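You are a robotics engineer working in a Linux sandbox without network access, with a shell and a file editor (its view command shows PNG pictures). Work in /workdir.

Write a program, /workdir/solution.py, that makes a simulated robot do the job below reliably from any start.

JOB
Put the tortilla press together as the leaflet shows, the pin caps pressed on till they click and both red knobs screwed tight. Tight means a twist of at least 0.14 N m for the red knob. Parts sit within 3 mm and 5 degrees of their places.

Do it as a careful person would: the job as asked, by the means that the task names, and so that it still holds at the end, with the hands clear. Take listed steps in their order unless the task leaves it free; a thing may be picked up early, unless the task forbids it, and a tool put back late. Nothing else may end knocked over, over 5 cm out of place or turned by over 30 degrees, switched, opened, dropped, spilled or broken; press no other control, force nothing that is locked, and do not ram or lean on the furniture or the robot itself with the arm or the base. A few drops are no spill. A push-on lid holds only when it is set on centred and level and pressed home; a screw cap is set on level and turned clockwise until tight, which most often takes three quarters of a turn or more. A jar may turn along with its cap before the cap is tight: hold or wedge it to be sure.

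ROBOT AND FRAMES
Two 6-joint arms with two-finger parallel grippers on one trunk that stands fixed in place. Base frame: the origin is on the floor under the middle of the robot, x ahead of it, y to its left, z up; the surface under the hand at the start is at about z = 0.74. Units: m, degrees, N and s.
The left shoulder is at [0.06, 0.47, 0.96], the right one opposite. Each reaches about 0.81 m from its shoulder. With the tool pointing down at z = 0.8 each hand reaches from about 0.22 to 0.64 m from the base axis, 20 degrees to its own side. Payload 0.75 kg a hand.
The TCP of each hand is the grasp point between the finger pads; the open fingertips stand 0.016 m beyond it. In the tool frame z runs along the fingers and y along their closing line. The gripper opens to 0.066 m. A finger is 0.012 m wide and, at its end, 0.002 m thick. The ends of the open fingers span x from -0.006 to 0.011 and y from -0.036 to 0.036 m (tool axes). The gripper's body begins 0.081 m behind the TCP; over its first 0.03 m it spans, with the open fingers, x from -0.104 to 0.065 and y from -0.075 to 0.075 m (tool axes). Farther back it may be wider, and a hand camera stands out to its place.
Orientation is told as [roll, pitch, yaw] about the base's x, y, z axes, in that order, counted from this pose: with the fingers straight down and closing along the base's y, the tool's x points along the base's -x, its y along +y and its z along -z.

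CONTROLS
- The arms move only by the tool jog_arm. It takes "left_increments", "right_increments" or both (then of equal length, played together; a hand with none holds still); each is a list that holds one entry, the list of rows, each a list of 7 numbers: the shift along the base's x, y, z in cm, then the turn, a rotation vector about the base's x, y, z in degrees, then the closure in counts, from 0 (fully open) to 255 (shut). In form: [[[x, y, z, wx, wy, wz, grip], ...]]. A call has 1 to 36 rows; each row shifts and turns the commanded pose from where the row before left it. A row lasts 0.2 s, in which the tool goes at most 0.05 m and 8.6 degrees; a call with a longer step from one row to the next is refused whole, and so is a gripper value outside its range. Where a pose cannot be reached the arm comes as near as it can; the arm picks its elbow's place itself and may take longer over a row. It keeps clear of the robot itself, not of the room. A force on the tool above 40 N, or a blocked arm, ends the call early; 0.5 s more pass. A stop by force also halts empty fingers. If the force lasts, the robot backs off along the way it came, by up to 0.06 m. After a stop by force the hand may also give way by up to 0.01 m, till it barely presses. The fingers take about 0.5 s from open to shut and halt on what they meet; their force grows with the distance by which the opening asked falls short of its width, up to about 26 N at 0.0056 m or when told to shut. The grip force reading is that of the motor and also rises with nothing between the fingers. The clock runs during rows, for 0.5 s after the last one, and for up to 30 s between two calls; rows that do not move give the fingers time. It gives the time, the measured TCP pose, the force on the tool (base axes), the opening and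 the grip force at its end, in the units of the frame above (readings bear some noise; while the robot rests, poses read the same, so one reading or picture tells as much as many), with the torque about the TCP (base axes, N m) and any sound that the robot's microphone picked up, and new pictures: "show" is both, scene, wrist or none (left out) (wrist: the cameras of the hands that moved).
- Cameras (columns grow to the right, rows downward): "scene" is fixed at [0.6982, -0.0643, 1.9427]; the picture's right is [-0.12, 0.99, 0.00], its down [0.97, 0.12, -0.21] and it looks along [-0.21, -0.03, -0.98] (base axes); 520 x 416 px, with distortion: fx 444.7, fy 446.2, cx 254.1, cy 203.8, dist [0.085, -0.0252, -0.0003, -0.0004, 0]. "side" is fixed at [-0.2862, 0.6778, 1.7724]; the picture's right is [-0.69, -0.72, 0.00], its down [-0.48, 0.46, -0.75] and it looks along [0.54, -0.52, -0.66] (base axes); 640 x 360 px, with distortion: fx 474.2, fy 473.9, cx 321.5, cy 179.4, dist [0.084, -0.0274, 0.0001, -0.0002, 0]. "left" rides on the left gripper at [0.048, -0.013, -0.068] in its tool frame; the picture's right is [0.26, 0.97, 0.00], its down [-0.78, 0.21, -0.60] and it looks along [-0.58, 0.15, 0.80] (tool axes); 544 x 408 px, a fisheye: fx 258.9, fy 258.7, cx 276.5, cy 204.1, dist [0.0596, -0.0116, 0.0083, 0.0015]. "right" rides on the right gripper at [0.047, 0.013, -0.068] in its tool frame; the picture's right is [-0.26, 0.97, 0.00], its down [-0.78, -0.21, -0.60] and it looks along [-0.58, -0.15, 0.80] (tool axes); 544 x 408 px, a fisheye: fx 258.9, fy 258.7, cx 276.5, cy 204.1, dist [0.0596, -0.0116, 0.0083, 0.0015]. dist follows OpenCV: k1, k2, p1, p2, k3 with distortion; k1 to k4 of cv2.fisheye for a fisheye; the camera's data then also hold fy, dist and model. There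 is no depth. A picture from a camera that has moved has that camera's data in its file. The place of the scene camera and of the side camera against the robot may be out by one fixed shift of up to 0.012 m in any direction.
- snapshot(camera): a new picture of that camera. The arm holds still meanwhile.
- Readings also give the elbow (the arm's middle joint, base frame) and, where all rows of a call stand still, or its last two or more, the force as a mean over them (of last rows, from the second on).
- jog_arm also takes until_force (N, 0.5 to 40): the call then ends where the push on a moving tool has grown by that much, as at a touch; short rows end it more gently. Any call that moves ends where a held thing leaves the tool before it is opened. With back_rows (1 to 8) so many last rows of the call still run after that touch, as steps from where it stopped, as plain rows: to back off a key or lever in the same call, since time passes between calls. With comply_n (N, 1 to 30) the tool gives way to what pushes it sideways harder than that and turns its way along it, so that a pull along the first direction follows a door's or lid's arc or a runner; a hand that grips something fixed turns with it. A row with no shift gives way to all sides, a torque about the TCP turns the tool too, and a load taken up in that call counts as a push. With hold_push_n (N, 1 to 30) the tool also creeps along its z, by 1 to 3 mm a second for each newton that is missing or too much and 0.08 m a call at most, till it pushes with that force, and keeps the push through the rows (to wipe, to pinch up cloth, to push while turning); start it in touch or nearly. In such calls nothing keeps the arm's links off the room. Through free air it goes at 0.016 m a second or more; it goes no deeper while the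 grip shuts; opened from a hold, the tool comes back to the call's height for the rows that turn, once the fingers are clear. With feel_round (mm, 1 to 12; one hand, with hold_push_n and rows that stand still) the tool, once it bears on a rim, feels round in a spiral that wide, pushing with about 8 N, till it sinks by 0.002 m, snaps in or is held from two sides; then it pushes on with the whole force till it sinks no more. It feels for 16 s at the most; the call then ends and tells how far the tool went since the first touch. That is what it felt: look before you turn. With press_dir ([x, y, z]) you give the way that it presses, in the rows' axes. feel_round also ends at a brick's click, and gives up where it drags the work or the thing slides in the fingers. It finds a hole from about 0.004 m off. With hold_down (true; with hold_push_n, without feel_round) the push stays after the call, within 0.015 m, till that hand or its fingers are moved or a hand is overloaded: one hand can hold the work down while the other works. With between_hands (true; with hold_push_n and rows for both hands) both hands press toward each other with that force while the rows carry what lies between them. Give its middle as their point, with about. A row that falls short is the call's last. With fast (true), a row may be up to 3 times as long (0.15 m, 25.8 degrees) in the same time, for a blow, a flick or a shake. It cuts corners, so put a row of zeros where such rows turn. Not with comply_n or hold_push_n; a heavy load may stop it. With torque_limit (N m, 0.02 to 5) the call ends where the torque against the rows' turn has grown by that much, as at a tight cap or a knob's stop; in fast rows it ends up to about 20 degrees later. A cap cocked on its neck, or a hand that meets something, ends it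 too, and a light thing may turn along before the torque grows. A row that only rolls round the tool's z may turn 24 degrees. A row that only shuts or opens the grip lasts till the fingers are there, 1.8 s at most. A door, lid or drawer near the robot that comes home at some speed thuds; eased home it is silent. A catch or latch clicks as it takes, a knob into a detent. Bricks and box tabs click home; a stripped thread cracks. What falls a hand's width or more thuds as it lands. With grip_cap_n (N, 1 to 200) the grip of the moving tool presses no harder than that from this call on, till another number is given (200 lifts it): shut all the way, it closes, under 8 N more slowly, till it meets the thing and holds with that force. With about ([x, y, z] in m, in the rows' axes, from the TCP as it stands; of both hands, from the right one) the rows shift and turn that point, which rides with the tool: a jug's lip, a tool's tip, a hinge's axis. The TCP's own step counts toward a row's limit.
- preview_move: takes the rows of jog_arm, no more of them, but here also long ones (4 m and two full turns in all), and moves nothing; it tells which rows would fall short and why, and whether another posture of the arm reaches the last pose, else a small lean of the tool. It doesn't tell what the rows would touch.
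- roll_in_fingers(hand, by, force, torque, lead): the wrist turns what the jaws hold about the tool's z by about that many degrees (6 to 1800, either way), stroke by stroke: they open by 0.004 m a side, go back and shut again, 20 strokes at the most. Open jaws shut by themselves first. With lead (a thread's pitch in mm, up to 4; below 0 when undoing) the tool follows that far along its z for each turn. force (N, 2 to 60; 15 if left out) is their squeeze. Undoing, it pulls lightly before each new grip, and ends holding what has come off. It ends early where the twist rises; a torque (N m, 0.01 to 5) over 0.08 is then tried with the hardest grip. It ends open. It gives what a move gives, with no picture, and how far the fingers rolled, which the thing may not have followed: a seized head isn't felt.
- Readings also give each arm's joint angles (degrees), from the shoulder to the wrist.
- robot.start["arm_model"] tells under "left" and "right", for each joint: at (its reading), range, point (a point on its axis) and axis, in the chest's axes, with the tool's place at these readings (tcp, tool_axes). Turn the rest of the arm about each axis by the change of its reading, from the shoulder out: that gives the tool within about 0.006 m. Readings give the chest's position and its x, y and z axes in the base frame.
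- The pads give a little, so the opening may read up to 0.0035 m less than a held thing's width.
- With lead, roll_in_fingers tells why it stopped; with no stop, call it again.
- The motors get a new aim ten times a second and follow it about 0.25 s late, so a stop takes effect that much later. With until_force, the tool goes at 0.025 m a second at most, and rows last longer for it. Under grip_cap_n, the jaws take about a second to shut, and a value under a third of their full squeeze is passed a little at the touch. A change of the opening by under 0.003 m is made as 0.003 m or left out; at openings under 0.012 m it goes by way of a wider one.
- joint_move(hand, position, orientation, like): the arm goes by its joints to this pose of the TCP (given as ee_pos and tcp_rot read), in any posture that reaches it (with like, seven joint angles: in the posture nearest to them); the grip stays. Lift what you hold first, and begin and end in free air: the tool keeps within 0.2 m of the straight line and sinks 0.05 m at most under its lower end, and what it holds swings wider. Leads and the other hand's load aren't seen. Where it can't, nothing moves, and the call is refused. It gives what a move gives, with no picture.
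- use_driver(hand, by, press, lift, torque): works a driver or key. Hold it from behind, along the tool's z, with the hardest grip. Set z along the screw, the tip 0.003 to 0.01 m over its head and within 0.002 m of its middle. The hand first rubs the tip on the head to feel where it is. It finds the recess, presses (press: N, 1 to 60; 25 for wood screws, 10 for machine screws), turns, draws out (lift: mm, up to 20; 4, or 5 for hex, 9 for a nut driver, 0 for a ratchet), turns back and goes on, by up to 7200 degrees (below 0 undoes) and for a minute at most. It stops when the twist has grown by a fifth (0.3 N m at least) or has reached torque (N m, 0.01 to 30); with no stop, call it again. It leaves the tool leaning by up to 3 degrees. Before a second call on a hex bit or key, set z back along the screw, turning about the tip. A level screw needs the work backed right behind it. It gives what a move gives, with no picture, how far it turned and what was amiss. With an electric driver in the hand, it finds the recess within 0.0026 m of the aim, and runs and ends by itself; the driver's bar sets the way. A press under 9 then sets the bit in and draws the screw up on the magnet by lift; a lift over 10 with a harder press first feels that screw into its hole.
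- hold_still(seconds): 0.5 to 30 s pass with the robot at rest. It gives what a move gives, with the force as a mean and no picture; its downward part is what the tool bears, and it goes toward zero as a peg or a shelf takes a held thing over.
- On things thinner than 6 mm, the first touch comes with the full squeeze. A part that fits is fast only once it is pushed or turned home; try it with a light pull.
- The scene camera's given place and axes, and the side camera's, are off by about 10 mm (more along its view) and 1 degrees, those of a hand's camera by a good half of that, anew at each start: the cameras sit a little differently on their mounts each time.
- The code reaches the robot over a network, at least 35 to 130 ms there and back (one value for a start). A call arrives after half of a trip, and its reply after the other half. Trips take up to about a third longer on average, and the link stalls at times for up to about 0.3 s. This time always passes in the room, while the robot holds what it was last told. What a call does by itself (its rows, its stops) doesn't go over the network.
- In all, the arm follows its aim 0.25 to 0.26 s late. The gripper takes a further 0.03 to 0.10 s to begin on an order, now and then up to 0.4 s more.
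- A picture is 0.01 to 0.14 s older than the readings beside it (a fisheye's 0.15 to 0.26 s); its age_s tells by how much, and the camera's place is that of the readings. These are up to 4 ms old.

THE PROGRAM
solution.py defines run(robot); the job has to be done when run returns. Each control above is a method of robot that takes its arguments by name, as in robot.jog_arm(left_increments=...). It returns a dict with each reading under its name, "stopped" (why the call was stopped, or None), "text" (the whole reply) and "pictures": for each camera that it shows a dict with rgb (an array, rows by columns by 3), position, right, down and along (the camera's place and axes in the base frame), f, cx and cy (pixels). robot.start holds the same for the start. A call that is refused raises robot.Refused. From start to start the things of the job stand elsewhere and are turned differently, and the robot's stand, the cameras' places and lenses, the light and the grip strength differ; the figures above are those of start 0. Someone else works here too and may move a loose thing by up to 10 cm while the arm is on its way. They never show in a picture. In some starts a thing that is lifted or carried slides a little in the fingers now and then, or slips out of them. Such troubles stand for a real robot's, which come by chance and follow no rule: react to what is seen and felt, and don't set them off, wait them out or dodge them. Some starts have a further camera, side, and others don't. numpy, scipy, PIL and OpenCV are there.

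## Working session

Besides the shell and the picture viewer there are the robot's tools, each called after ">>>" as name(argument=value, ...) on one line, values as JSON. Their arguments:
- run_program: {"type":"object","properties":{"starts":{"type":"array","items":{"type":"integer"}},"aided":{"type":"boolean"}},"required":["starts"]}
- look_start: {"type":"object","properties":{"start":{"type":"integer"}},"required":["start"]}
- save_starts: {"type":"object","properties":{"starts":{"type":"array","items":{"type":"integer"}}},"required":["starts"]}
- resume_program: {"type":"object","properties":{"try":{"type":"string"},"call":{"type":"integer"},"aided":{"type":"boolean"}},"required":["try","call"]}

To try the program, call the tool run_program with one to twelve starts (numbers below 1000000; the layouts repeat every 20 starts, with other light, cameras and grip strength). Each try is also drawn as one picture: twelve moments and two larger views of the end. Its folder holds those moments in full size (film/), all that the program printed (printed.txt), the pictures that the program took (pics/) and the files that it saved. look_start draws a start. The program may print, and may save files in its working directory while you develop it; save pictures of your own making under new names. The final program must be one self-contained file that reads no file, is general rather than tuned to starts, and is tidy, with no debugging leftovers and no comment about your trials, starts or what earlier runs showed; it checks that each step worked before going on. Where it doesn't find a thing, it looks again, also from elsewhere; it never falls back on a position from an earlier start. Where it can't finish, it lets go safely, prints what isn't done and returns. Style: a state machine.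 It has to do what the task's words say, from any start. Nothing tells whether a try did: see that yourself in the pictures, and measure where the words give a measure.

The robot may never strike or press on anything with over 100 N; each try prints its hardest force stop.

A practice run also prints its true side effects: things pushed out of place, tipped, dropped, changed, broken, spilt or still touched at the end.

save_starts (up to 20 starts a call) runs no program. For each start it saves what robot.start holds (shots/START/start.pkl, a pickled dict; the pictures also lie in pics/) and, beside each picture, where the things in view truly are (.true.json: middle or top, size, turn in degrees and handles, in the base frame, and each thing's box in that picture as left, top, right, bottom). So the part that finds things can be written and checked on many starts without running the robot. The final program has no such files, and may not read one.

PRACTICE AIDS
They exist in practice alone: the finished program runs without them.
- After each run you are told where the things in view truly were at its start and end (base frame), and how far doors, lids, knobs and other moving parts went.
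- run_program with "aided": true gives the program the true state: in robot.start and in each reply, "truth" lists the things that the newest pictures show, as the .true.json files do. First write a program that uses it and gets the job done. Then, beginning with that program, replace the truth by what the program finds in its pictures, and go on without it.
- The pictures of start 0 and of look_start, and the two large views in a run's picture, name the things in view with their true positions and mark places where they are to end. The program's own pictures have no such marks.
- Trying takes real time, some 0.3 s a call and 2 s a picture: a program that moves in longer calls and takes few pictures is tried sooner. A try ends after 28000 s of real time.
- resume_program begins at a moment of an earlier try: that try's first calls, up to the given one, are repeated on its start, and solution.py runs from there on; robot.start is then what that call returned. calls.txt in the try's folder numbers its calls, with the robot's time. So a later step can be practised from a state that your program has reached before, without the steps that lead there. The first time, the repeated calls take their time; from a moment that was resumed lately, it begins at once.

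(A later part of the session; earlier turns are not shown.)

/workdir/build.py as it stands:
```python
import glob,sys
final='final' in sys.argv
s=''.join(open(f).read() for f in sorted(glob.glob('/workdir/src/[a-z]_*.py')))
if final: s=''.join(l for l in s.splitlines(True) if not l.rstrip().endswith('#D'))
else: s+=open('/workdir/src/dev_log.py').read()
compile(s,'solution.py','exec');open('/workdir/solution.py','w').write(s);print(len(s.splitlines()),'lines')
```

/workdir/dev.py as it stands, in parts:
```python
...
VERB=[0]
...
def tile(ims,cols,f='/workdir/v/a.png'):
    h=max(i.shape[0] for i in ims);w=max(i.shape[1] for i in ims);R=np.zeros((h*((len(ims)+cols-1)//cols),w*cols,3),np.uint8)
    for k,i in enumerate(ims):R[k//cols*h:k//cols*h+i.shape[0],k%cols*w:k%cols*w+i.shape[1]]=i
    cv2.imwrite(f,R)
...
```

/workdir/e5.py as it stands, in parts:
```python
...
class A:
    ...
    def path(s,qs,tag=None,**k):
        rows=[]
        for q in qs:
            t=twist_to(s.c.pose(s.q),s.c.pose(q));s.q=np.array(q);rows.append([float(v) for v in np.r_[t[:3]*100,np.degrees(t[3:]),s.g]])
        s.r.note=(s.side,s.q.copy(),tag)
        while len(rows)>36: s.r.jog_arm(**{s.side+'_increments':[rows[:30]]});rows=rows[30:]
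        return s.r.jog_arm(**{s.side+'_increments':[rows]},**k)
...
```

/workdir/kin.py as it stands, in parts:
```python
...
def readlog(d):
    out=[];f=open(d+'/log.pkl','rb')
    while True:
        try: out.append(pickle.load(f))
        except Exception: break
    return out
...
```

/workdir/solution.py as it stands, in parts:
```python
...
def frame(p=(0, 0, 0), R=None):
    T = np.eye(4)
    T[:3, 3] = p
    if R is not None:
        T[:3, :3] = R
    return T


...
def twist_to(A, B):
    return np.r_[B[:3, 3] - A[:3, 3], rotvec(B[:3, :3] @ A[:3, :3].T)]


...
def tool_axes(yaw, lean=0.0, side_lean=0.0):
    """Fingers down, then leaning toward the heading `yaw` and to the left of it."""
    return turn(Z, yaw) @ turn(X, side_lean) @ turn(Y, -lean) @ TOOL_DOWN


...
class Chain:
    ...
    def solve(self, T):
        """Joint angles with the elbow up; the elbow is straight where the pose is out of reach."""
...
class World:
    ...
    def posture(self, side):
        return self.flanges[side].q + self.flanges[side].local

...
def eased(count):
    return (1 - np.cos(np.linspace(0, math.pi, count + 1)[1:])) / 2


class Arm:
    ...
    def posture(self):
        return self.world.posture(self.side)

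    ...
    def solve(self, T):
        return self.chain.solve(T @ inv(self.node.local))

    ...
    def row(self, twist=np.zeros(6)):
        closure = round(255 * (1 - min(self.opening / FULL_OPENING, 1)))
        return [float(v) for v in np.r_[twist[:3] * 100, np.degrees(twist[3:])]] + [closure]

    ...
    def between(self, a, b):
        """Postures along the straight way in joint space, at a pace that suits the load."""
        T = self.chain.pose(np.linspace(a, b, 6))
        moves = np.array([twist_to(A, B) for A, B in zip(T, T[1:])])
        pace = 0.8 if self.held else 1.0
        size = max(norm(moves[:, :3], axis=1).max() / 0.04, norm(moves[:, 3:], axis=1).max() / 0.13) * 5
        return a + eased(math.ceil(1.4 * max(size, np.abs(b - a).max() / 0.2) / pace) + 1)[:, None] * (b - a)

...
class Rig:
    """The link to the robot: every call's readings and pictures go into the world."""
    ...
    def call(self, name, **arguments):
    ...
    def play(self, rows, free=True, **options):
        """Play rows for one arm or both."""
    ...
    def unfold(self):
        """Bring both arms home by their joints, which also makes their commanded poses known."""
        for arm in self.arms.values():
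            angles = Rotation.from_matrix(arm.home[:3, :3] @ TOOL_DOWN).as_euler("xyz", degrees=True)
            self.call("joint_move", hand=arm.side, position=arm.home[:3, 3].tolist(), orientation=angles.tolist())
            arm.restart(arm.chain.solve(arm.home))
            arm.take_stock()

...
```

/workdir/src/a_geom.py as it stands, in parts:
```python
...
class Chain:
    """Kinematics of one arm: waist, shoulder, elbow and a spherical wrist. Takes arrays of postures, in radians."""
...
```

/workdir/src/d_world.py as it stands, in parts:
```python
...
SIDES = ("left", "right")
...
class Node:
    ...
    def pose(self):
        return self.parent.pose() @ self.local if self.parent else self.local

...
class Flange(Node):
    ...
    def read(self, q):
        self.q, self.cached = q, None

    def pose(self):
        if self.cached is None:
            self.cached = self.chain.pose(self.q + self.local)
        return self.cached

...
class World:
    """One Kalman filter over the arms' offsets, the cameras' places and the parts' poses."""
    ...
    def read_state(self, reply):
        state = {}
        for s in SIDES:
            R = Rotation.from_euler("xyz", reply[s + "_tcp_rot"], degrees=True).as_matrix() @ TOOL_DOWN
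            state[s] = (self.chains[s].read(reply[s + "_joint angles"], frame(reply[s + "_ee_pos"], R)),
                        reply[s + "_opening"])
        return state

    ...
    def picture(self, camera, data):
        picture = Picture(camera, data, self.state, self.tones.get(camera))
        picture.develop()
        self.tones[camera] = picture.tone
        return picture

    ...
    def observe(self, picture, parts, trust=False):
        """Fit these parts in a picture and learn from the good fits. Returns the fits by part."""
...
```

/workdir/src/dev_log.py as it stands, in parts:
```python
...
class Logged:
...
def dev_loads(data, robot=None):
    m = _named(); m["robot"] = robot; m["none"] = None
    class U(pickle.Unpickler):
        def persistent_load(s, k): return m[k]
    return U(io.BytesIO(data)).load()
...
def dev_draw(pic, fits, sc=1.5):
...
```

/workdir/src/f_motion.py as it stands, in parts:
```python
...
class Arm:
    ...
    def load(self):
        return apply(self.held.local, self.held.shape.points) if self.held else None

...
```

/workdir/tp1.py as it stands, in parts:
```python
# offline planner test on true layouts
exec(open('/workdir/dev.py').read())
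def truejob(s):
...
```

```bash
cd /workdir && cut -c1-230 runs/011_start4/notes.txt | grep -v candidate | head -120
```

```text
[0 0] == STATE survey
[2 4] STOPPED stopped (right hand): the arm was blocked (upper arm on something outside); the commanded pose is now the measured one
[2 4] TEXT ['the right upper arm leant on something, up to 35 N', 'hardest press of base, trunk or arm so far: 34 N', 'stops so far: 1', 'stopped (right hand): the arm was blocked (upper arm on something outside); the commanded po
[4 7] TEXT ['the right upper arm leant on something, up to 7 N', 'hardest press of base, trunk or arm so far: 34 N', 'stops so far: 1']
[5 8] TEXT ['hardest press of base, trunk or arm so far: 34 N', 'stops so far: 1']
[6 11] TEXT ['hardest press of base, trunk or arm so far: 34 N', 'stops so far: 1']
[7 12] TEXT ['hardest press of base, trunk or arm so far: 34 N', 'stops so far: 1']
[8 17] TEXT ['hardest press of base, trunk or arm so far: 34 N', 'stops so far: 1']
[9 18] TEXT ['hardest press of base, trunk or arm so far: 34 N', 'stops so far: 1']
[10 20] TEXT ['hardest press of base, trunk or arm so far: 34 N', 'stops so far: 1']
[11 21] TEXT ['hardest press of base, trunk or arm so far: 34 N', 'stops so far: 1']
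[12 24] TEXT ['hardest press of base, trunk or arm so far: 34 N', 'stops so far: 1']
[13 24] TEXT ['hardest press of base, trunk or arm so far: 34 N', 'stops so far: 1']
[14 27] TEXT ['hardest press of base, trunk or arm so far: 34 N', 'stops so far: 1']
[15 28] TEXT ['hardest press of base, trunk or arm so far: 34 N', 'stops so far: 1']
[15 28] == STATE choose
[16 41] TEXT ['hardest press of base, trunk or arm so far: 34 N', 'stops so far: 1']
[17 44] STOPPED stopped in row 14 (right hand): the arm was blocked (upper arm on something outside); the commanded pose is now the measured one
[17 44] TEXT ['the right upper arm leant on something, up to 24 N', 'hardest press of base, trunk or arm so far: 34 N', 'stops so far: 2', 'stopped in row 14 (right hand): the arm was blocked (upper arm on something outside); the 
[17 44] TROUBLE <run_path>.Trouble: stopped in row 14 (right hand): the arm was blocked (upper arm on something outside); the commanded pose is now the measured one ['run', 'choose', 'park', 'park', 'travel', 'follow', 'play']
[17 44] == STATE recover
[17 44] == STATE choose
[18 44] look scene 
[18 44] == STATE place_base
[18 44] base at [ 0.556 -0.094] -91.85782036727667
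[18 44] drag 13.5 right [0.118 0.    0.026] ['knob', 'knob']
[18 44] carry knob cost 6.4 direct 1002.2 (np.int64(0), np.int64(2)) [array([0.302, 0.216])]
[19 50] TEXT ['the right upper arm leant on something, up to 13 N', 'hardest press of base, trunk or arm so far: 34 N', 'stops so far: 2']
[20 50] TEXT ['the right upper arm leant on something, up to 7 N', 'hardest press of base, trunk or arm so far: 34 N', 'stops so far: 2']
[20 50] look left base:0.84/162/1.3 plate:0.71/77/1.5 tall:0.87/39/1.2 tall:0.93/15/1.0 knob:0.75/71/0.4 knob:0.86/48/0.7
[21 52] TEXT ['the right upper arm leant on something, up to 8 N', 'hardest press of base, trunk or arm so far: 34 N', 'stops so far: 2']
[22 53] TEXT ['the right upper arm leant on something, up to 7 N', 'hardest press of base, trunk or arm so far: 34 N', 'stops so far: 2']
[22 53] look left base:0.81/161/0.7 plate:0.69/71/1.0 tall:0.85/34/0.8 knob:0.64/89/1.3 knob:0.76/30/0.6
[22 53] settled left 0 1.6
[23 54] TEXT ['the right upper arm leant on something, up to 7 N', 'hardest press of base, trunk or arm so far: 34 N', 'stops so far: 2']
[24 55] TEXT ['the right upper arm leant on something, up to 7 N', 'hardest press of base, trunk or arm so far: 34 N', 'stops so far: 2']
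[25 56] TEXT ['the right upper arm leant on something, up to 6 N', 'hardest press of base, trunk or arm so far: 34 N', 'stops so far: 2']
[25 56] settled left 1 1.9
[26 58] TEXT ['the right upper arm leant on something, up to 6 N', 'hardest press of base, trunk or arm so far: 34 N', 'stops so far: 2']
[26 58] gripped knob 32.2 force 33.5
[27 59] TEXT ['the right upper arm leant on something, up to 6 N', 'hardest press of base, trunk or arm so far: 34 N', 'stops so far: 2']
[28 66] TEXT ['the right upper arm leant on something, up to 6 N', 'hardest press of base, trunk or arm so far: 34 N', 'stops so far: 2']
[29 67] TEXT ['the right upper arm leant on something, up to 5 N', 'hardest press of base, trunk or arm so far: 34 N', 'stops so far: 2']
[29 67] look left knob:0.58/111/2.6
[29 67] align knob 0 28.8 [ -2.736   1.446 -24.311  -0.901   5.533  -0.63 ] []
[30 68] TEXT ['the right upper arm leant on something, up to 6 N', 'hardest press of base, trunk or arm so far: 34 N', 'stops so far: 2']
[30 68] settled left 0 2.2
[31 69] TEXT ['the right upper arm leant on something, up to 4 N', 'hardest press of base, trunk or arm so far: 34 N', 'stops so far: 2']
[31 69] look left !knob:0.45/112/0.7
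[31 69] align knob 1 2.0 [ 1.724  0.369 -0.309 -0.147  0.022  0.34 ] []
[32 71] TEXT ['the right upper arm leant on something, up to 5 N', 'hardest press of base, trunk or arm so far: 34 N', 'stops so far: 2']
[33 72] TEXT ['the right upper arm leant on something, up to 6 N', 'hardest press of base, trunk or arm so far: 34 N', 'stops so far: 2']
[34 74] TEXT ['the right upper arm leant on something, up to 6 N', 'hardest press of base, trunk or arm so far: 34 N', 'stops so far: 2']
[35 75] TEXT ['hardest press of base, trunk or arm so far: 34 N', 'stops so far: 2']
[35 75] look left knob:0.78/67/1.0
[35 75] == STATE choose
[36 81] TEXT ['the right upper arm leant on something, up to 5 N', 'hardest press of base, trunk or arm so far: 34 N', 'stops so far: 2']
[37 81] look scene 
[37 81] == STATE place_base
[37 81] base at [ 0.556 -0.094] -91.89812543611839
[37 81] drag 10.1 right [0.118 0.    0.026] ['knob']
[37 81] carry knob cost 6.5 direct 1002.4 (np.int64(0), np.int64(2)) [array([0.334, 0.339])]
[38 86] TEXT ['the right upper arm leant on something, up to 5 N', 'hardest press of base, trunk or arm so far: 34 N', 'stops so far: 2']
[39 87] TEXT ['the right upper arm leant on something, up to 4 N', 'hardest press of base, trunk or arm so far: 34 N', 'stops so far: 2']
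[39 87] look left base:0.74/137/1.1 lever:1.00/56/1.6 tall:0.89/135/1.3 knob:0.77/68/1.5
[40 89] TEXT ['the right upper arm leant on something, up to 5 N', 'hardest press of base, trunk or arm so far: 34 N', 'stops so far: 2']
[41 90] TEXT ['the right upper arm leant on something, up to 4 N', 'hardest press of base, trunk or arm so far: 34 N', 'stops so far: 2']
[41 90] look left base:0.59/125/0.5 lever:0.95/44/1.2 tall:0.86/150/0.9 knob:0.67/84/0.8
[41 90] settled left 0 1.0
[42 91] TEXT ['the right upper arm leant on something, up to 4 N', 'hardest press of base, trunk or arm so far: 34 N', 'stops so far: 2']
[43 92] TEXT ['the right upper arm leant on something, up to 5 N', 'hardest press of base, trunk or arm so far: 34 N', 'stops so far: 2']
[44 93] TEXT ['hardest press of base, trunk or arm so far: 34 N', 'stops so far: 2']
[44 93] settled left 1 5.0
[45 94] TEXT ['hardest press of base, trunk or arm so far: 34 N', 'stops so far: 2']
[45 94] gripped knob 32.2 force 33.1
[46 96] TEXT ['the right upper arm leant on something, up to 4 N', 'hardest press of base, trunk or arm so far: 34 N', 'stops so far: 2']
[47 102] TEXT ['the right upper arm leant on something, up to 5 N', 'hardest press of base, trunk or arm so far: 34 N', 'stops so far: 2']
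[48 103] TEXT ['hardest press of base, trunk or arm so far: 34 N', 'stops so far: 2']
[48 103] look left rest:0.64/50/3.4 pin:1.00/31/3.0 pin:0.89/53/2.0 knob:0.61/112/2.7
[48 103] align knob 0 26.8 [ -0.965   3.909 -23.97    2.982  -1.453   0.846] []
[49 104] TEXT ['the right upper arm leant on something, up to 4 N', 'hardest press of base, trunk or arm so far: 34 N', 'stops so far: 2']
[49 104] settled left 0 1.0
[50 105] TEXT ['the right upper arm leant on something, up to 4 N', 'hardest press of base, trunk or arm so far: 34 N', 'stops so far: 2']
[50 105] look left rest:0.74/24/2.4 pin:0.90/41/1.4 !knob:0.47/115/0.9
[50 105] align knob 1 1.0 [ 0.465  0.3    0.238 -0.084 -0.356  0.224] []
[51 107] TEXT ['the right upper arm leant on something, up to 6 N', 'hardest press of base, trunk or arm so far: 34 N', 'stops so far: 2']
[52 108] TEXT ['the right upper arm leant on something, up to 8 N', 'hardest press of base, trunk or arm so far: 34 N', 'stops so far: 2']
[53 110] TEXT ['the right upper arm leant on something, up to 4 N', 'hardest press of base, trunk or arm so far: 34 N', 'stops so far: 2']
[54 111] TEXT ['hardest press of base, trunk or arm so far: 34 N', 'stops so far: 2']
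[54 111] look left lever:1.00/12/1.1 rest:0.77/40/1.7 pin:1.00/24/0.5 pin:0.90/51/0.5 knob:0.72/68/0.6
[54 111] == STATE choose
[55 116] TEXT ['the right upper arm leant on something, up to 5 N', 'hardest press of base, trunk or arm so far: 34 N', 'stops so far: 2']
[56 116] look scene 
[56 116] == STATE place_base
[56 116] base at [ 0.556 -0.094] -91.8992467249954
[56 116] drag 7.6 right [0.118 0.    0.026] []
[57 121] TEXT ['hardest press of base, trunk or arm so far: 34 N', 'stops so far: 2']
[58 122] TEXT ['hardest press of base, trunk or arm so far: 34 N', 'stops so far: 2']
[58 122] look right base:0.62/275/0.7 lever:0.64/22/0.6 rest:0.70/26/0.5 tall:0.95/41/1.8 tall:0.81/21/1.0 pin:0.76/22/0.8 pin:0.82/23/1.2
[59 124] TEXT ['hardest press of base, trunk or arm so far: 34 N', 'stops so far: 2']
[60 125] TEXT ['hardest press of base, trunk or arm so far: 34 N', 'stops so far: 2']
[60 125] look right base:0.56/280/0.8 !lever:0.45/18/0.3 rest:0.66/25/0.5 tall:1.00/28/1.5 tall:0.75/12/0.9 pin:0.76/22/0.8 pin:0.84/22/1.7
[61 126] TEXT ['hardest press of base, trunk or arm so far: 34 N', 'stops so far: 2']
[62 127] TEXT ['hardest press of base, trunk or arm so far: 34 N', 'stops so far: 2']
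[63 128] TEXT ['hardest press of base, trunk or arm so far: 34 N', 'stops so far: 2']
[64 128] TEXT ['hardest press of base, trunk or arm so far: 34 N', 'stops so far: 2']
[64 128] settled right 3 2.8
[65 130] TEXT ['hardest press of base, trunk or arm so far: 34 N', 'stops so far: 2']
[66 131] TEXT ['hardest press of base, trunk or arm so far: 34 N', 'stops so far: 2']
[66 131] settled right 1 0.9
[67 132] TEXT ['hardest press of base, trunk or arm so far: 34 N', 'stops so far: 2']
[67 132] gripped base 38.9 force 32.9
[68 140] TEXT ['hardest press of base, trunk or arm so far: 34 N', 'stops so far: 2']
[69 141] TEXT ['hardest press of base, trunk or arm so far: 34 N', 'stops so far: 2']
[70 142] TEXT ['hardest press of base, trunk or arm so far: 34 N', 'stops so far: 2']
[71 145] TEXT ['hardest press of base, trunk or arm so far: 34 N', 'stops so far: 2']
[72 147] TEXT ['hardest press of base, trunk or arm so far: 34 N', 'stops so far: 2']
[73 148] TEXT ['hardest press of base, trunk or arm so far: 34 N', 'stops so far: 2']
[73 148] look right !base:0.50/275/1.5 tall:1.00/23/1.2 tall:0.80/27/0.6 short:0.64/11/0.6
[74 148] TEXT ['hardest press of base, trunk or arm so far: 34 N', 'stops so far: 2']
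```

View /workdir/runs/011_start4/film.png

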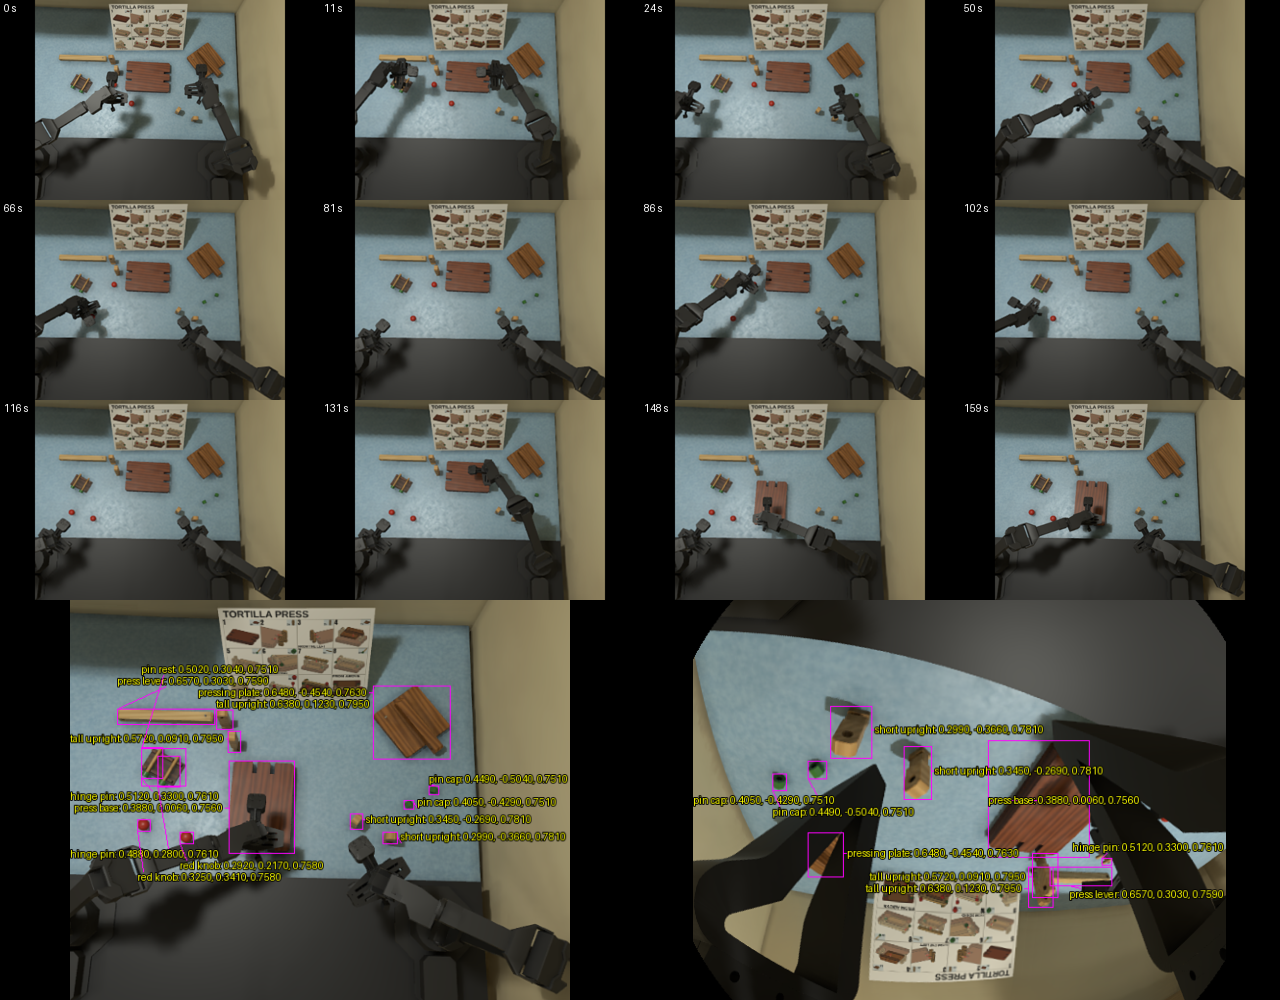

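```bash
cd /workdir && cat >> dev.py <<'EOF'
def loadov(f):
    z,cam,meta=pickle.load(open(f,'rb'));W=dev_loads(zlib.decompress(z));meta=dict(meta,rgb=cv2.imdecode(meta['rgb'],1));return W,W.picture(cam,meta)
def ovfiles(run,ns):
    F=sorted(glob.glob('/workdir/runs/%s/ov/*.pkl'%run));o=[]
    for n in ns:
        n=str(n);c=n.lstrip('0123456789');k=int(n[:len(n)-len(c)])
        o+=[f for f in F if int(os.path.basename(f)[:4])==k and os.path.basename(f)[5:].startswith(c)]
    return o
def calls(run):
    f=open('/workdir/runs/%s/log.pkl'%run,'rb');L=[]
    while True:
        try:L.append(pickle.load(f))
        except EOFError:return L
EOF
cat > ov.py <<'EOF'
"""ov.py run cols scale n[l|r|s] ... : refit and draw"""
exec(open('/workdir/dev.py').read())
ims=[];VERB[0]=1
for f in ovfiles(sys.argv[1],sys.argv[4:]):
    W,pic=loadov(f);fits=W.observe(pic,sorted(W.parts[1:],key=lambda p:p.parent in W.hands.values()))
    im=dev_draw(pic,fits,float(sys.argv[3]));cv2.putText(im,os.path.basename(f)[:-4],(5,15),0,0.5,(0,255,255),1);ims.append(im)
tile(ims,int(sys.argv[2]))
EOF
export OMP_NUM_THREADS=1; python3 ov.py 011_start4 2 1.5 60 73 31 41
python3 - <<'EOF'
exec(open('/workdir/dev.py').read())
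for r in ('011_start4','011_start12'):
  for n,k,e,x,i in calls(r):
    if i in(1,2,3,4,17,19,36) and 'right_elbow' in e: print(r,i,e['right_elbow'],e['right_joint angles'],[l for l in e['text'].split('\n') if 'leant' in l])
for s in (23,25,26,27,30,33,36,39):
    L=readlog('runs/010_start%d'%s);print(s,L[2][2]['right_elbow'],min(l[2]['right_elbow'][1] for l in L if 'right_elbow' in l[2]),any('leant' in l[2]['text'] for l in L))
EOF
```

```text
011_start4 1 [0.0999, -0.454, 1.2631] [22.4, -3.2, 0.0, 94.9, 0.0, 89.0, 22.3] []
011_start4 2 [0.0048, -0.5709, 1.2429] [61.3, -33.4, 0.0, 134.0, -4.5, 72.8, 29.8] ['the right upper arm leant on something, up to 35 N']
011_start4 4 [0.1239, -0.3922, 1.249] [50.6, 8.2, 0.0, 99.9, -1.1, 62.5, 6.0] ['the right upper arm leant on something, up to 7 N']
011_start4 17 [-0.005, -0.57, 1.242] [57.3, -34.2, 0.0, 136.2, -2.5, 69.9, 24.0] ['the right upper arm leant on something, up to 24 N']
011_start4 19 [-0.005, -0.57, 1.242] [57.2, -34.2, 0.0, 136.1, -2.5, 69.9, 24.0] ['the right upper arm leant on something, up to 13 N']
011_start4 36 [-0.0039, -0.57, 1.2421] [57.3, -34.2, 0.0, 135.9, -2.5, 69.8, 24.0] ['the right upper arm leant on something, up to 5 N']
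011_start12 1 [0.116, -0.4589, 1.261] [11.0, -0.5, 0.0, 99.0, 0.0, 82.3, 10.9] []
011_start12 2 [0.004, -0.571, 1.243] [61.1, -33.3, 0.0, 134.2, -4.8, 72.5, 29.8] ['the right upper arm leant on something, up to 27 N']
011_start12 4 [0.1239, -0.3911, 1.248] [50.7, 8.2, 0.0, 99.9, -1.3, 62.7, 6.3] ['the right upper arm leant on something, up to 6 N']
011_start12 17 [-0.0039, -0.5711, 1.242] [57.6, -34.2, 0.0, 137.3, -3.6, 71.6, 24.4] ['the right upper arm leant on something, up to 31 N']
011_start12 36 [0.0018, -0.5711, 1.2431] [60.3, -33.5, 0.0, 135.4, -5.5, 73.1, 29.4] ['the right upper arm leant on something, up to 44 N']
23 [0.044, -0.5212, 1.2609] -0.5212 False
25 [0.0441, -0.5211, 1.261] -0.5211 False
26 [0.044, -0.52, 1.2611] -0.5209 False
27 [0.044, -0.5199, 1.261] -0.5209 False
30 [0.0439, -0.52, 1.261] -0.52 False
33 [0.044, -0.5201, 1.261] -0.5201 False
36 [0.0439, -0.5189, 1.261] -0.5199 False
39 [0.0439, -0.521, 1.2611] -0.521 False
```

View /workdir/v/a.png

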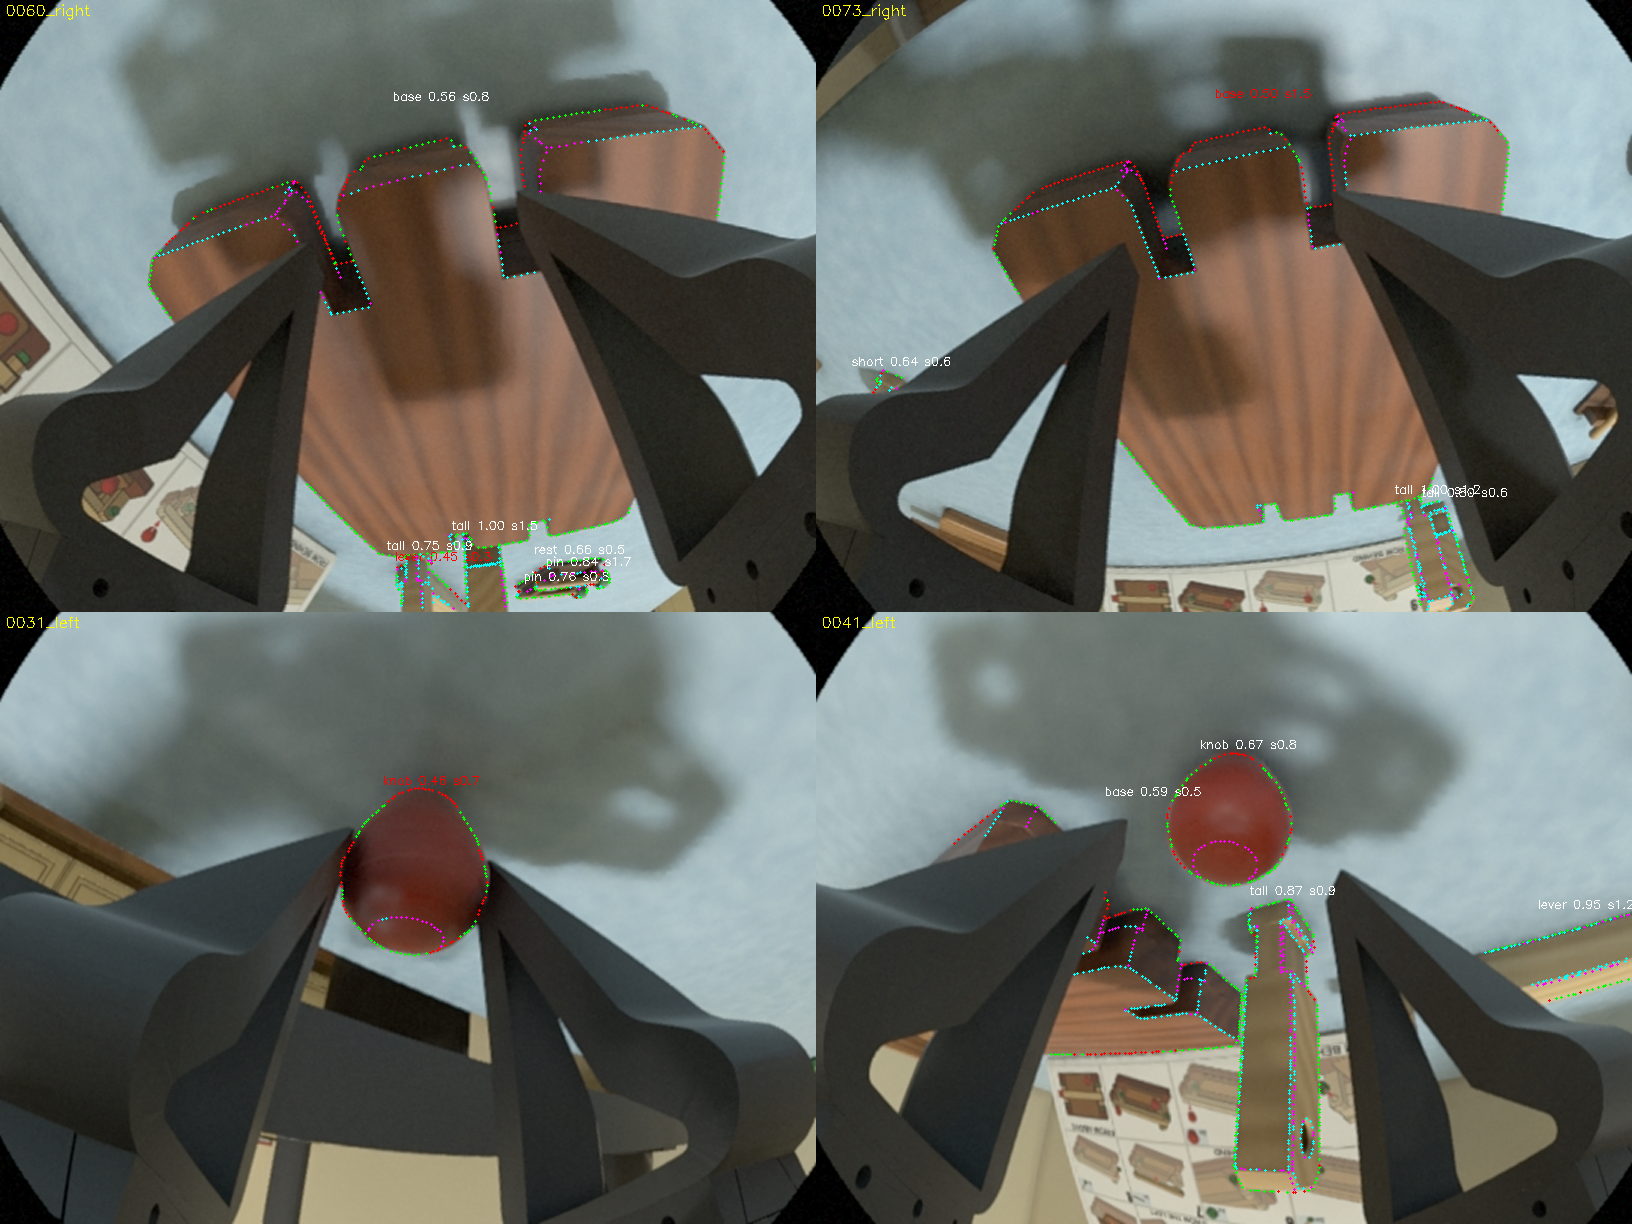

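```bash
cd /workdir && cat > jl.py <<'EOF'
"""jl.py run side from to : joint-level log"""
exec(open('/workdir/dev.py').read())
np.set_printoptions(precision=2,suppress=True,formatter={'float':lambda v:'%5.2f'%v})
run,side,a,b=sys.argv[1],sys.argv[2],int(sys.argv[3]),int(sys.argv[4])
W=World(pickle.load(open('/workdir/shots/1/start.pkl','rb')));L=calls(run)
if 'arm_model' in L[0][2]:W.chains={s:Chain(L[0][2]['arm_model'][s],np.array(L[0][2]['chest position'])) for s in SIDES}
pq=None;ch=W.chains[side]
for n,k,e,x,i in L:
    if 'left_ee_pos' not in e or not x:continue
    q=W.read_state(e)[side][0];aim,meant=x[side]
    if a<=i<=b and side+'_increments' in k:
        print(i,'%2d'%len(k[side+'_increments'][0]),'dAim',np.degrees(aim-pa),'dq',np.degrees(q-pq),'q-aim',np.degrees(q-aim),'miss',(ch.pose(q)-ch.pose(meant))[:3,3]*1000,'F',e[side+'_force'])
    pq,pa=q,aim
EOF
export OMP_NUM_THREADS=1; python3 jl.py 011_start4 left 19 53; python3 jl.py 011_start4 right 57 72
```

```text
19 19 dAim [ 9.75 78.01 -59.05 -5.89 -26.82 33.10] dq [ 9.32 78.21 -59.49 -5.86 -25.28 32.92] q-aim [ 0.00  1.02 -0.82 -0.43  1.71  0.01] miss [-3.07  0.12 -9.22] F [-4.1, 5.7, 0.4]
20  1 dAim [ 0.00  0.00  0.00  0.00  0.00  0.00] dq [-0.00  0.01 -0.02 -0.00 -0.01 -0.00] q-aim [-0.00  1.04 -0.85 -0.43  1.70  0.01] miss [ 0.06 -0.13  0.01] F [-3.6, 4.8, 1.2]
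21  4 dAim [ 0.21  2.63  1.05  0.37 -4.82  0.07] dq [ 0.25  2.50  0.35 -0.01 -4.59  0.40] q-aim [ 0.04  0.91 -1.55 -0.81  1.93  0.33] miss [ 0.39 -0.20  1.67] F [0.3, 0.9, 1.3]
22  1 dAim [ 0.00  0.00  0.00  0.00  0.00  0.00] dq [-0.00  0.03 -0.01 -0.00  0.00 -0.00] q-aim [ 0.04  0.94 -1.56 -0.81  1.93  0.33] miss [-0.05  0.03 -0.26] F [-0.8, 0.4, 1.7]
23  5 dAim [-0.36  3.09 -1.55  0.04 -2.12 -0.66] dq [-0.16  2.85 -0.33  0.47 -2.84 -0.91] q-aim [ 0.24  0.71 -0.34 -0.37  1.22  0.09] miss [-0.23  0.74 -0.64] F [-3.8, 5.5, 2.1]
24  1 dAim [ 0.36  0.22 -0.64 -0.73  1.14  0.85] dq [ 0.03  0.29 -0.70 -0.67  0.74  0.50] q-aim [-0.10  0.78 -0.40 -0.31  0.82 -0.26] miss [-0.84 -0.76 -0.41] F [-3.2, 4.8, 2.1]
25  1 dAim [ 0.06 -1.27  0.53  0.54  0.00  0.05] dq [ 0.06 -0.01  0.02  0.45  0.38  0.20] q-aim [-0.10  2.05 -0.91 -0.40  1.20 -0.12] miss [-0.37  1.29 -0.79] F [0.0, -0.9, -0.7]
26  3 dAim [ 0.00  0.00  0.00  0.00  0.00  0.00] dq [ 0.11 -0.05 -0.01  0.30  0.11 -0.31] q-aim [ 0.01  1.99 -0.92 -0.09  1.31 -0.43] miss [ 1.34  1.18  0.43] F [1.4, -0.6, -0.7]
27  4 dAim [ 0.00 -3.18 -0.82  0.05  3.52 -0.35] dq [ 0.02 -2.34 -0.61 -0.21  3.38  0.20] q-aim [ 0.03  2.83 -0.71 -0.35  1.17  0.13] miss [ 0.83  1.28 -6.24] F [1.0, -1.3, -3.5]
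28 32 dAim [17.40 -20.47 40.56 -19.91  8.01 126.89] dq [16.98 -22.88 40.14 -18.66  7.75 125.13] q-aim [-0.39  0.43 -1.13  0.90  0.92 -1.63] miss [ 2.65 -1.36  5.42] F [0.5, -0.3, 2.5]
29  1 dAim [ 0.00  0.00  0.00  0.00  0.00  0.00] dq [ 0.00  0.01  0.02  0.00 -0.00  0.00] q-aim [-0.38  0.44 -1.11  0.90  0.91 -1.62] miss [-0.08  0.08 -0.08] F [1.2, -0.3, 1.8]
30  4 dAim [ 1.90  5.69 -2.64 -4.08  2.36  5.39] dq [ 1.60  5.55 -1.89 -3.90  1.99  5.28] q-aim [-0.68  0.29 -0.36  1.08  0.55 -1.74] miss [-1.87 -0.25  0.29] F [-4.0, 1.9, 0.8]
31  1 dAim [ 0.00  0.00  0.00  0.00  0.00  0.00] dq [ 0.00  0.01 -0.02  0.00 -0.00 -0.00] q-aim [-0.68  0.30 -0.39  1.09  0.54 -1.74] miss [ 0.15 -0.07  0.01] F [-4.2, 2.4, 0.5]
32  5 dAim [ 0.30  2.08 -0.14 -0.80 -2.23  1.11] dq [ 0.52  1.86 -0.09 -1.11 -1.60  1.30] q-aim [-0.46  0.08 -0.34  0.78  1.17 -1.55] miss [ 0.48  0.09  1.64] F [-3.4, 2.6, 6.8]
33  3 dAim [ 0.00  0.00  0.00  0.00  0.00  0.00] dq [ 0.03  0.16 -0.01 -0.03 -0.47  0.19] q-aim [-0.42  0.24 -0.35  0.75  0.70 -1.36] miss [ 1.76 -0.12  0.25] F [-2.2, 2.0, 2.4]
34  7 dAim [ 1.20 -7.58 -1.79  2.87  8.25 -3.24] dq [ 1.03 -5.98 -1.69  2.43  7.98 -2.95] q-aim [-0.59  1.83 -0.25  0.31  0.42 -1.08] miss [-0.95 -0.21 -2.09] F [0.3, 0.5, -2.9]
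35  1 dAim [ 0.00  0.00  0.00  0.00  0.00  0.00] dq [ 0.01 -0.01 -0.03 -0.00  0.01 -0.00] q-aim [-0.58  1.82 -0.28  0.31  0.43 -1.08] miss [ 0.16 -0.08  0.16] F [0.1, 0.4, -3.0]
36 27 dAim [-30.51 -59.43 25.25 27.13 12.48 -162.19] dq [-29.14 -60.04 24.68 26.08 12.09 -160.43] q-aim [ 0.80  1.20 -0.84 -0.74  0.04  0.68] miss [ 0.38 -0.60  1.95] F [1.3, -2.9, 0.7]
38 20 dAim [25.05 77.78 -59.12 -6.82 -26.49 35.94] dq [24.23 77.45 -58.93 -6.58 -24.94 35.22] q-aim [-0.03  0.87 -0.66 -0.51  1.60 -0.03] miss [-6.35 -2.10 -7.08] F [-5.1, 4.3, 0.8]
39  1 dAim [ 0.00  0.00  0.00  0.00  0.00  0.00] dq [ 0.01  0.09 -0.05 -0.02 -0.09  0.07] q-aim [-0.02  0.96 -0.71 -0.53  1.51  0.03] miss [ 0.33 -0.18 -0.51] F [-5.0, 4.0, 0.9]
40  4 dAim [ 0.52  3.27 -0.50  0.17 -4.25  0.36] dq [ 0.53  3.12 -0.37  0.25 -4.07  0.31] q-aim [-0.00  0.81 -0.58 -0.45  1.69 -0.02] miss [-0.04  0.92  0.08] F [-6.2, 3.5, 1.5]
41  1 dAim [ 0.00  0.00  0.00  0.00  0.00  0.00] dq [ 0.01  0.01 -0.02 -0.03 -0.04  0.02] q-aim [ 0.01  0.82 -0.60 -0.48  1.65  0.00] miss [ 0.18 -0.13  0.05] F [-4.9, 3.7, 1.2]
42  5 dAim [-0.35  3.04 -1.16 -0.40 -1.95  0.04] dq [-0.23  3.18 -1.50 -0.01 -1.75 -0.22] q-aim [ 0.12  0.95 -0.94 -0.10  1.84 -0.26] miss [ 0.27 -1.56  0.35] F [-3.9, 2.8, 1.2]
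43  1 dAim [ 0.45 -1.33  0.96 -0.26 -0.19  0.31] dq [ 0.18  0.08 -0.02 -0.25 -0.22  0.48] q-aim [-0.14  2.36 -1.92 -0.09  1.82 -0.09] miss [ 1.48 -0.94 -0.01] F [5.2, -3.8, -1.4]
44  1 dAim [-0.07 -0.21  0.38 -0.02  0.14 -0.46] dq [-0.01 -0.03  0.91 -0.47 -0.50 -0.11] q-aim [-0.08  2.54 -1.39 -0.55  1.18  0.26] miss [-2.22  0.57 -4.04] F [4.9, -3.3, -2.7]
45  3 dAim [ 0.00  0.00  0.00  0.00  0.00  0.00] dq [ 0.04 -0.02 -0.01 -0.05  0.07 -0.11] q-aim [-0.04  2.52 -1.40 -0.60  1.24  0.15] miss [ 0.12  0.27  0.21] F [2.4, -2.0, -0.2]
46  4 dAim [ 0.00 -3.22 -0.88  0.50  3.77 -0.26] dq [ 0.07 -2.89 -0.33  0.28  4.04 -0.07] q-aim [ 0.03  2.85 -0.85 -0.81  1.52  0.35] miss [-1.37  2.46 -3.26] F [1.2, -0.2, -3.9]
47 28 dAim [ 0.97 -29.14 55.14 30.15 -3.30 -126.43] dq [ 0.81 -31.01 55.56 30.54 -4.77 -126.79] q-aim [-0.12  0.98 -0.43 -0.42  0.05 -0.02] miss [ 2.00 -3.78  5.72] F [3.3, -2.6, -1.8]
48  1 dAim [ 0.00  0.00  0.00  0.00  0.00  0.00] dq [ 0.00 -0.01  0.02  0.00  0.00 -0.00] q-aim [-0.12  0.97 -0.42 -0.42  0.05 -0.02] miss [-0.08  0.08 -0.01] F [2.6, -1.5, -2.9]
49  4 dAim [-1.84  6.24  0.41  7.33 -1.93 -9.62] dq [-1.57  4.95  0.33  6.89 -1.74 -8.91] q-aim [ 0.15 -0.32 -0.50 -0.87  0.24  0.68] miss [-0.52 -0.33  0.54] F [1.0, -0.7, 3.1]
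50  1 dAim [ 0.00  0.00  0.00  0.00  0.00  0.00] dq [-0.00  0.05  0.03  0.09 -0.10 -0.00] q-aim [ 0.15 -0.28 -0.47 -0.78  0.14  0.68] miss [ 0.01  0.00 -0.33] F [0.7, -0.9, 1.9]
51  4 dAim [ 0.01  2.44  0.18  2.59 -2.28 -3.23] dq [-0.09  2.31  0.20  2.41 -1.79 -3.02] q-aim [ 0.05 -0.41 -0.45 -0.96  0.63  0.89] miss [-0.97  0.79  0.60] F [-2.4, 2.0, 9.3]
52  3 dAim [ 0.00  0.00  0.00  0.00  0.00  0.00] dq [-0.03  0.30  0.15  0.53 -0.58 -0.85] q-aim [ 0.02 -0.11 -0.30 -0.43  0.05  0.05] miss [-0.94  0.55 -1.38] F [0.6, 0.7, 1.9]
53  7 dAim [-1.67 -10.12 -1.45 -7.46  9.04  7.69] dq [-1.57 -8.93 -0.94 -7.22  8.99  7.49] q-aim [ 0.13  1.08  0.21 -0.19  0.00 -0.16] miss [-0.49  1.59 -0.89] F [0.6, -0.4, -4.0]
57 20 dAim [-29.12 84.37 -80.44  2.76  5.40 -82.05] dq [-29.12 85.23 -81.18  3.75  6.74 -82.61] q-aim [ 0.01  0.94 -1.14  0.96  1.30 -0.57] miss [-2.77  1.35 -7.54] F [-5.9, -2.6, -0.4]
58  1 dAim [ 0.00  0.00  0.00  0.00  0.00  0.00] dq [-0.00  0.00 -0.01 -0.00 -0.01 -0.00] q-aim [ 0.00  0.94 -1.15  0.96  1.30 -0.57] miss [ 0.07 -0.01  0.00] F [-5.7, -3.4, 0.9]
59  4 dAim [ 0.42  1.02  3.67 -1.48 -6.02  1.15] dq [ 0.12  0.70  3.22 -1.21 -5.79  0.51] q-aim [-0.30  0.62 -1.59  1.24  1.53 -1.22] miss [ 0.78  0.06  2.30] F [0.6, 1.1, 1.5]
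60  1 dAim [ 0.00  0.00  0.00  0.00  0.00  0.00] dq [ 0.02  0.01  0.01 -0.08  0.01  0.02] q-aim [-0.28  0.64 -1.58  1.15  1.54 -1.19] miss [-0.09 -0.14 -0.20] F [1.2, 0.1, 1.8]
61  1 dAim [ 0.03  0.30 -0.77 -0.03  0.63  0.36] dq [ 0.07  0.37 -0.04 -0.11  0.26  0.66] q-aim [-0.23  0.71 -0.84  1.07  1.17 -0.89] miss [-1.06 -0.49 -1.57] F [-6.6, -3.9, 0.6]
62  1 dAim [-0.33 -1.29 -0.15  0.47 -0.30 -0.63] dq [-0.18 -0.03 -0.39  0.59 -0.18 -0.49] q-aim [-0.08  1.98 -1.09  1.18  1.29 -0.75] miss [ 1.26  0.98  0.59] F [-0.3, -0.4, -2.2]
63  1 dAim [ 0.38 -0.06  0.84 -0.71  0.38  0.45] dq [ 0.10 -0.04  0.71 -0.62  0.07  0.30] q-aim [-0.36  2.00 -1.22  1.28  0.98 -0.90] miss [-1.67 -1.85 -2.52] F [7.4, 3.2, -2.1]
64  1 dAim [ 0.02 -0.03 -1.07  0.51  0.05 -0.46] dq [ 0.16  0.02 -1.00  0.02  0.45 -0.13] q-aim [-0.22  2.05 -1.15  0.79  1.37 -0.57] miss [ 0.78  1.24  2.17] F [-1.9, -2.0, -0.8]
65  5 dAim [-0.42  3.15  1.65  0.20 -3.32 -0.03] dq [-0.20  1.62  1.37  0.32 -3.25 -0.36] q-aim [-0.00  0.51 -1.43  0.90  1.44 -0.90] miss [ 0.52  0.05  1.69] F [1.7, 0.7, 2.6]
66  1 dAim [ 0.28  0.34 -0.92 -0.40  0.72  0.60] dq [ 0.00  0.27 -0.26 -0.11  0.31  0.62] q-aim [-0.28  0.45 -0.78  1.18  1.04 -0.87] miss [ 0.21 -0.52  0.36] F [-5.6, -3.0, 2.2]
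67  3 dAim [ 0.00  0.00  0.00  0.00  0.00  0.00] dq [ 0.00  0.11 -0.03 -0.03  0.09 -0.04] q-aim [-0.28  0.56 -0.80  1.15  1.13 -0.91] miss [-0.44 -0.33 -0.97] F [2.6, 1.1, 6.3]
68 36 dAim [38.88 -6.11 12.19  0.69 -6.04 126.79] dq [37.44 -7.73 15.79 -1.42 -8.41 125.98] q-aim [-1.72 -1.06  2.80 -0.96 -1.25 -1.72] miss [13.12 -15.36 -2.57] F [-1.6, -9.3, 0.5]
69  3 dAim [ 0.00  0.00  0.00  0.00  0.00  0.00] dq [ 0.74  1.31 -2.62 -0.21  1.39  2.71] q-aim [-0.98  0.25  0.18 -1.17  0.14  0.99] miss [10.45 -6.68 -2.56] F [-1.4, -8.8, -0.6]
70  2 dAim [-1.61 -1.30  1.36 -0.01 -1.05 -1.64] dq [-0.15 -0.10  0.23  0.43 -0.35 -0.48] q-aim [ 0.48  1.45 -0.94 -0.73  0.84  2.14] miss [ 0.12  0.06 -0.17] F [2.9, 6.6, 1.8]
71  3 dAim [ 0.00  0.00  0.00  0.00  0.00  0.00] dq [ 0.00 -0.00 -0.01 -0.01  0.10  0.01] q-aim [ 0.49  1.45 -0.95 -0.74  0.94  2.15] miss [ 0.02 -0.17 -0.07] F [-0.3, -1.8, -1.3]
72  7 dAim [-0.01 -4.70 -2.03 -0.05  6.54  0.07] dq [-0.04 -4.13 -1.14  0.02  5.78 -1.68] q-aim [ 0.45  2.02 -0.05 -0.67  0.18  0.39] miss [-0.26 -2.02 -6.84] F [0.8, 0.5, -3.3]
```

```bash
cd /workdir
cat > e7.py <<'EOF'
def run(robot):
    r=Logged(robot);rig=Rig(r);A=rig.arms;rng=np.random.default_rng(1)
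    for a in A.values():a.home=frame((0.28,0.40*a.sign,0.99),tool_axes(-10*a.sign,10))
    rig.unfold()
    goals={'left':frame((0.42,0.08,0.93),tool_axes(-60,5)),'right':frame((0.30,-0.12,0.93),tool_axes(90,40))}
    rig.play({a:a.rows(a.between(a.posture(),a.solve(goals[s]))) for s,a in A.items()})
    aim={s:A[s].aim.copy() for s in SIDES};mid={s:aim[s].copy() for s in SIDES};out=[]
    def go(tag,offs):
        k={}
        for s in SIDES:
            rows=[]
            for o in offs:
                q=mid[s]+np.radians(o);t=twist_to(A[s].chain.pose(aim[s]),A[s].chain.pose(q));aim[s]=q;rows.append(A[s].row(t))
            k[s+'_increments']=[rows]
        d=rig.call('jog_arm',**k);out.append((tag,np.array(offs),{s:np.degrees(rig.world.state[s][0]-mid[s]) for s in SIDES},{s:d[s+'_force']+d[s+'_wrist_torque'] for s in SIDES}))
        pickle.dump((out,mid),open('id.pkl','wb'))
    sg=np.array([1,1,-1,1,1,1.]);o=np.zeros(6)
    for k in range(16):o=o+0.15*sg;go('stair',[o])
    for k in range(28):o=o-0.15*sg;go('stair',[o])
    for k in range(40):
        o=np.clip(o+rng.choice([-1,1],6)*rng.uniform(0.8,2.2,6),-3,3);go('step',[o])
    for k in range(25):
        n=np.clip(o+rng.choice([-1,1],6)*rng.uniform(0.8,3.5,6),-3,3);go('ease',[o+(n-o)*u for u in eased(5)]);o=n
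    amp=np.array([0.5,1.4,1.3,0.8,0.7,0.8])*sg
    for k in range(25):
        o=rng.uniform(-0.6,0.6,6);go('dither',[o+amp*f for f in (1,-0.9,0.8,-0.7,0.6,-0.5,0.35,-0.2,0)])
    for k in range(25):
        o=rng.uniform(-0.4,0.4,6);go('back',[o-1.8*amp,o-1.8*amp,o])
        if k%5==0:go('wait',[o]*8)
EOF
cat src/[a-f]_*.py src/dev_log.py e7.py > solution.py && python3 -c "compile(open('solution.py').read(),'s','exec')"
```

```text
(no output)
```

>>> run_program(starts=[12])

```text
start 12: the program ran to its end; ended at 216 s after 167 calls; force stops 0; side effects: none; picture: runs/012_start12/film.png
truly, at the start (base frame, m): press base middle [0.439, -0.037, 0.756], turned 10.0 degrees; short upright middle [0.421, -0.184, 0.781], turned -11.0 degrees; tall upright middle [0.635, 0.081, 0.795], turned -27.0 degrees; short upright middle [0.43, -0.291, 0.781], turned 179.0 degrees; tall upright middle [0.618, 0.297, 0.795], turned -180.0 degrees; pressing plate middle [0.629, -0.506, 0.763], turned -24.0 degrees; press lever middle [0.611, 0.188, 0.759], turned 180.0 degrees; hinge pin middle [0.463, 0.336, 0.761], turned -66.0 degrees; hinge pin middle [0.486, 0.285, 0.761], turned -66.0 degrees; red knob middle [0.62, -0.234, 0.758], turned -106.0 degrees; red knob middle [0.386, 0.123, 0.758], turned 68.0 degrees; pin cap middle [0.481, -0.341, 0.751], turned -60.0 degrees; pin cap middle [0.367, -0.489, 0.751], turned -103.0 degrees; pin rest middle [0.477, 0.311, 0.751], turned -66.0 degrees
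truly, at the end (base frame, m): press base middle [0.439, -0.037, 0.756], turned 10.0 degrees; short upright middle [0.421, -0.184, 0.781], turned -11.0 degrees; tall upright middle [0.635, 0.081, 0.795], turned -27.0 degrees; short upright middle [0.43, -0.291, 0.781], turned 179.0 degrees; tall upright middle [0.618, 0.297, 0.795], turned -180.0 degrees; pressing plate middle [0.629, -0.506, 0.763], turned -24.0 degrees; press lever middle [0.611, 0.188, 0.759], turned 180.0 degrees; hinge pin middle [0.463, 0.336, 0.761], turned -66.0 degrees; hinge pin middle [0.486, 0.285, 0.761], turned -66.0 degrees; red knob middle [0.62, -0.234, 0.758], turned -106.0 degrees; red knob middle [0.386, 0.123, 0.758], turned 68.0 degrees; pin cap middle [0.481, -0.341, 0.751], turned -60.0 degrees; pin cap middle [0.367, -0.489, 0.751], turned -103.0 degrees; pin rest middle [0.477, 0.311, 0.751], turned -66.0 degrees; leaflet middle [0.778, -0.117, 0.873], turned -91.0 degrees
```

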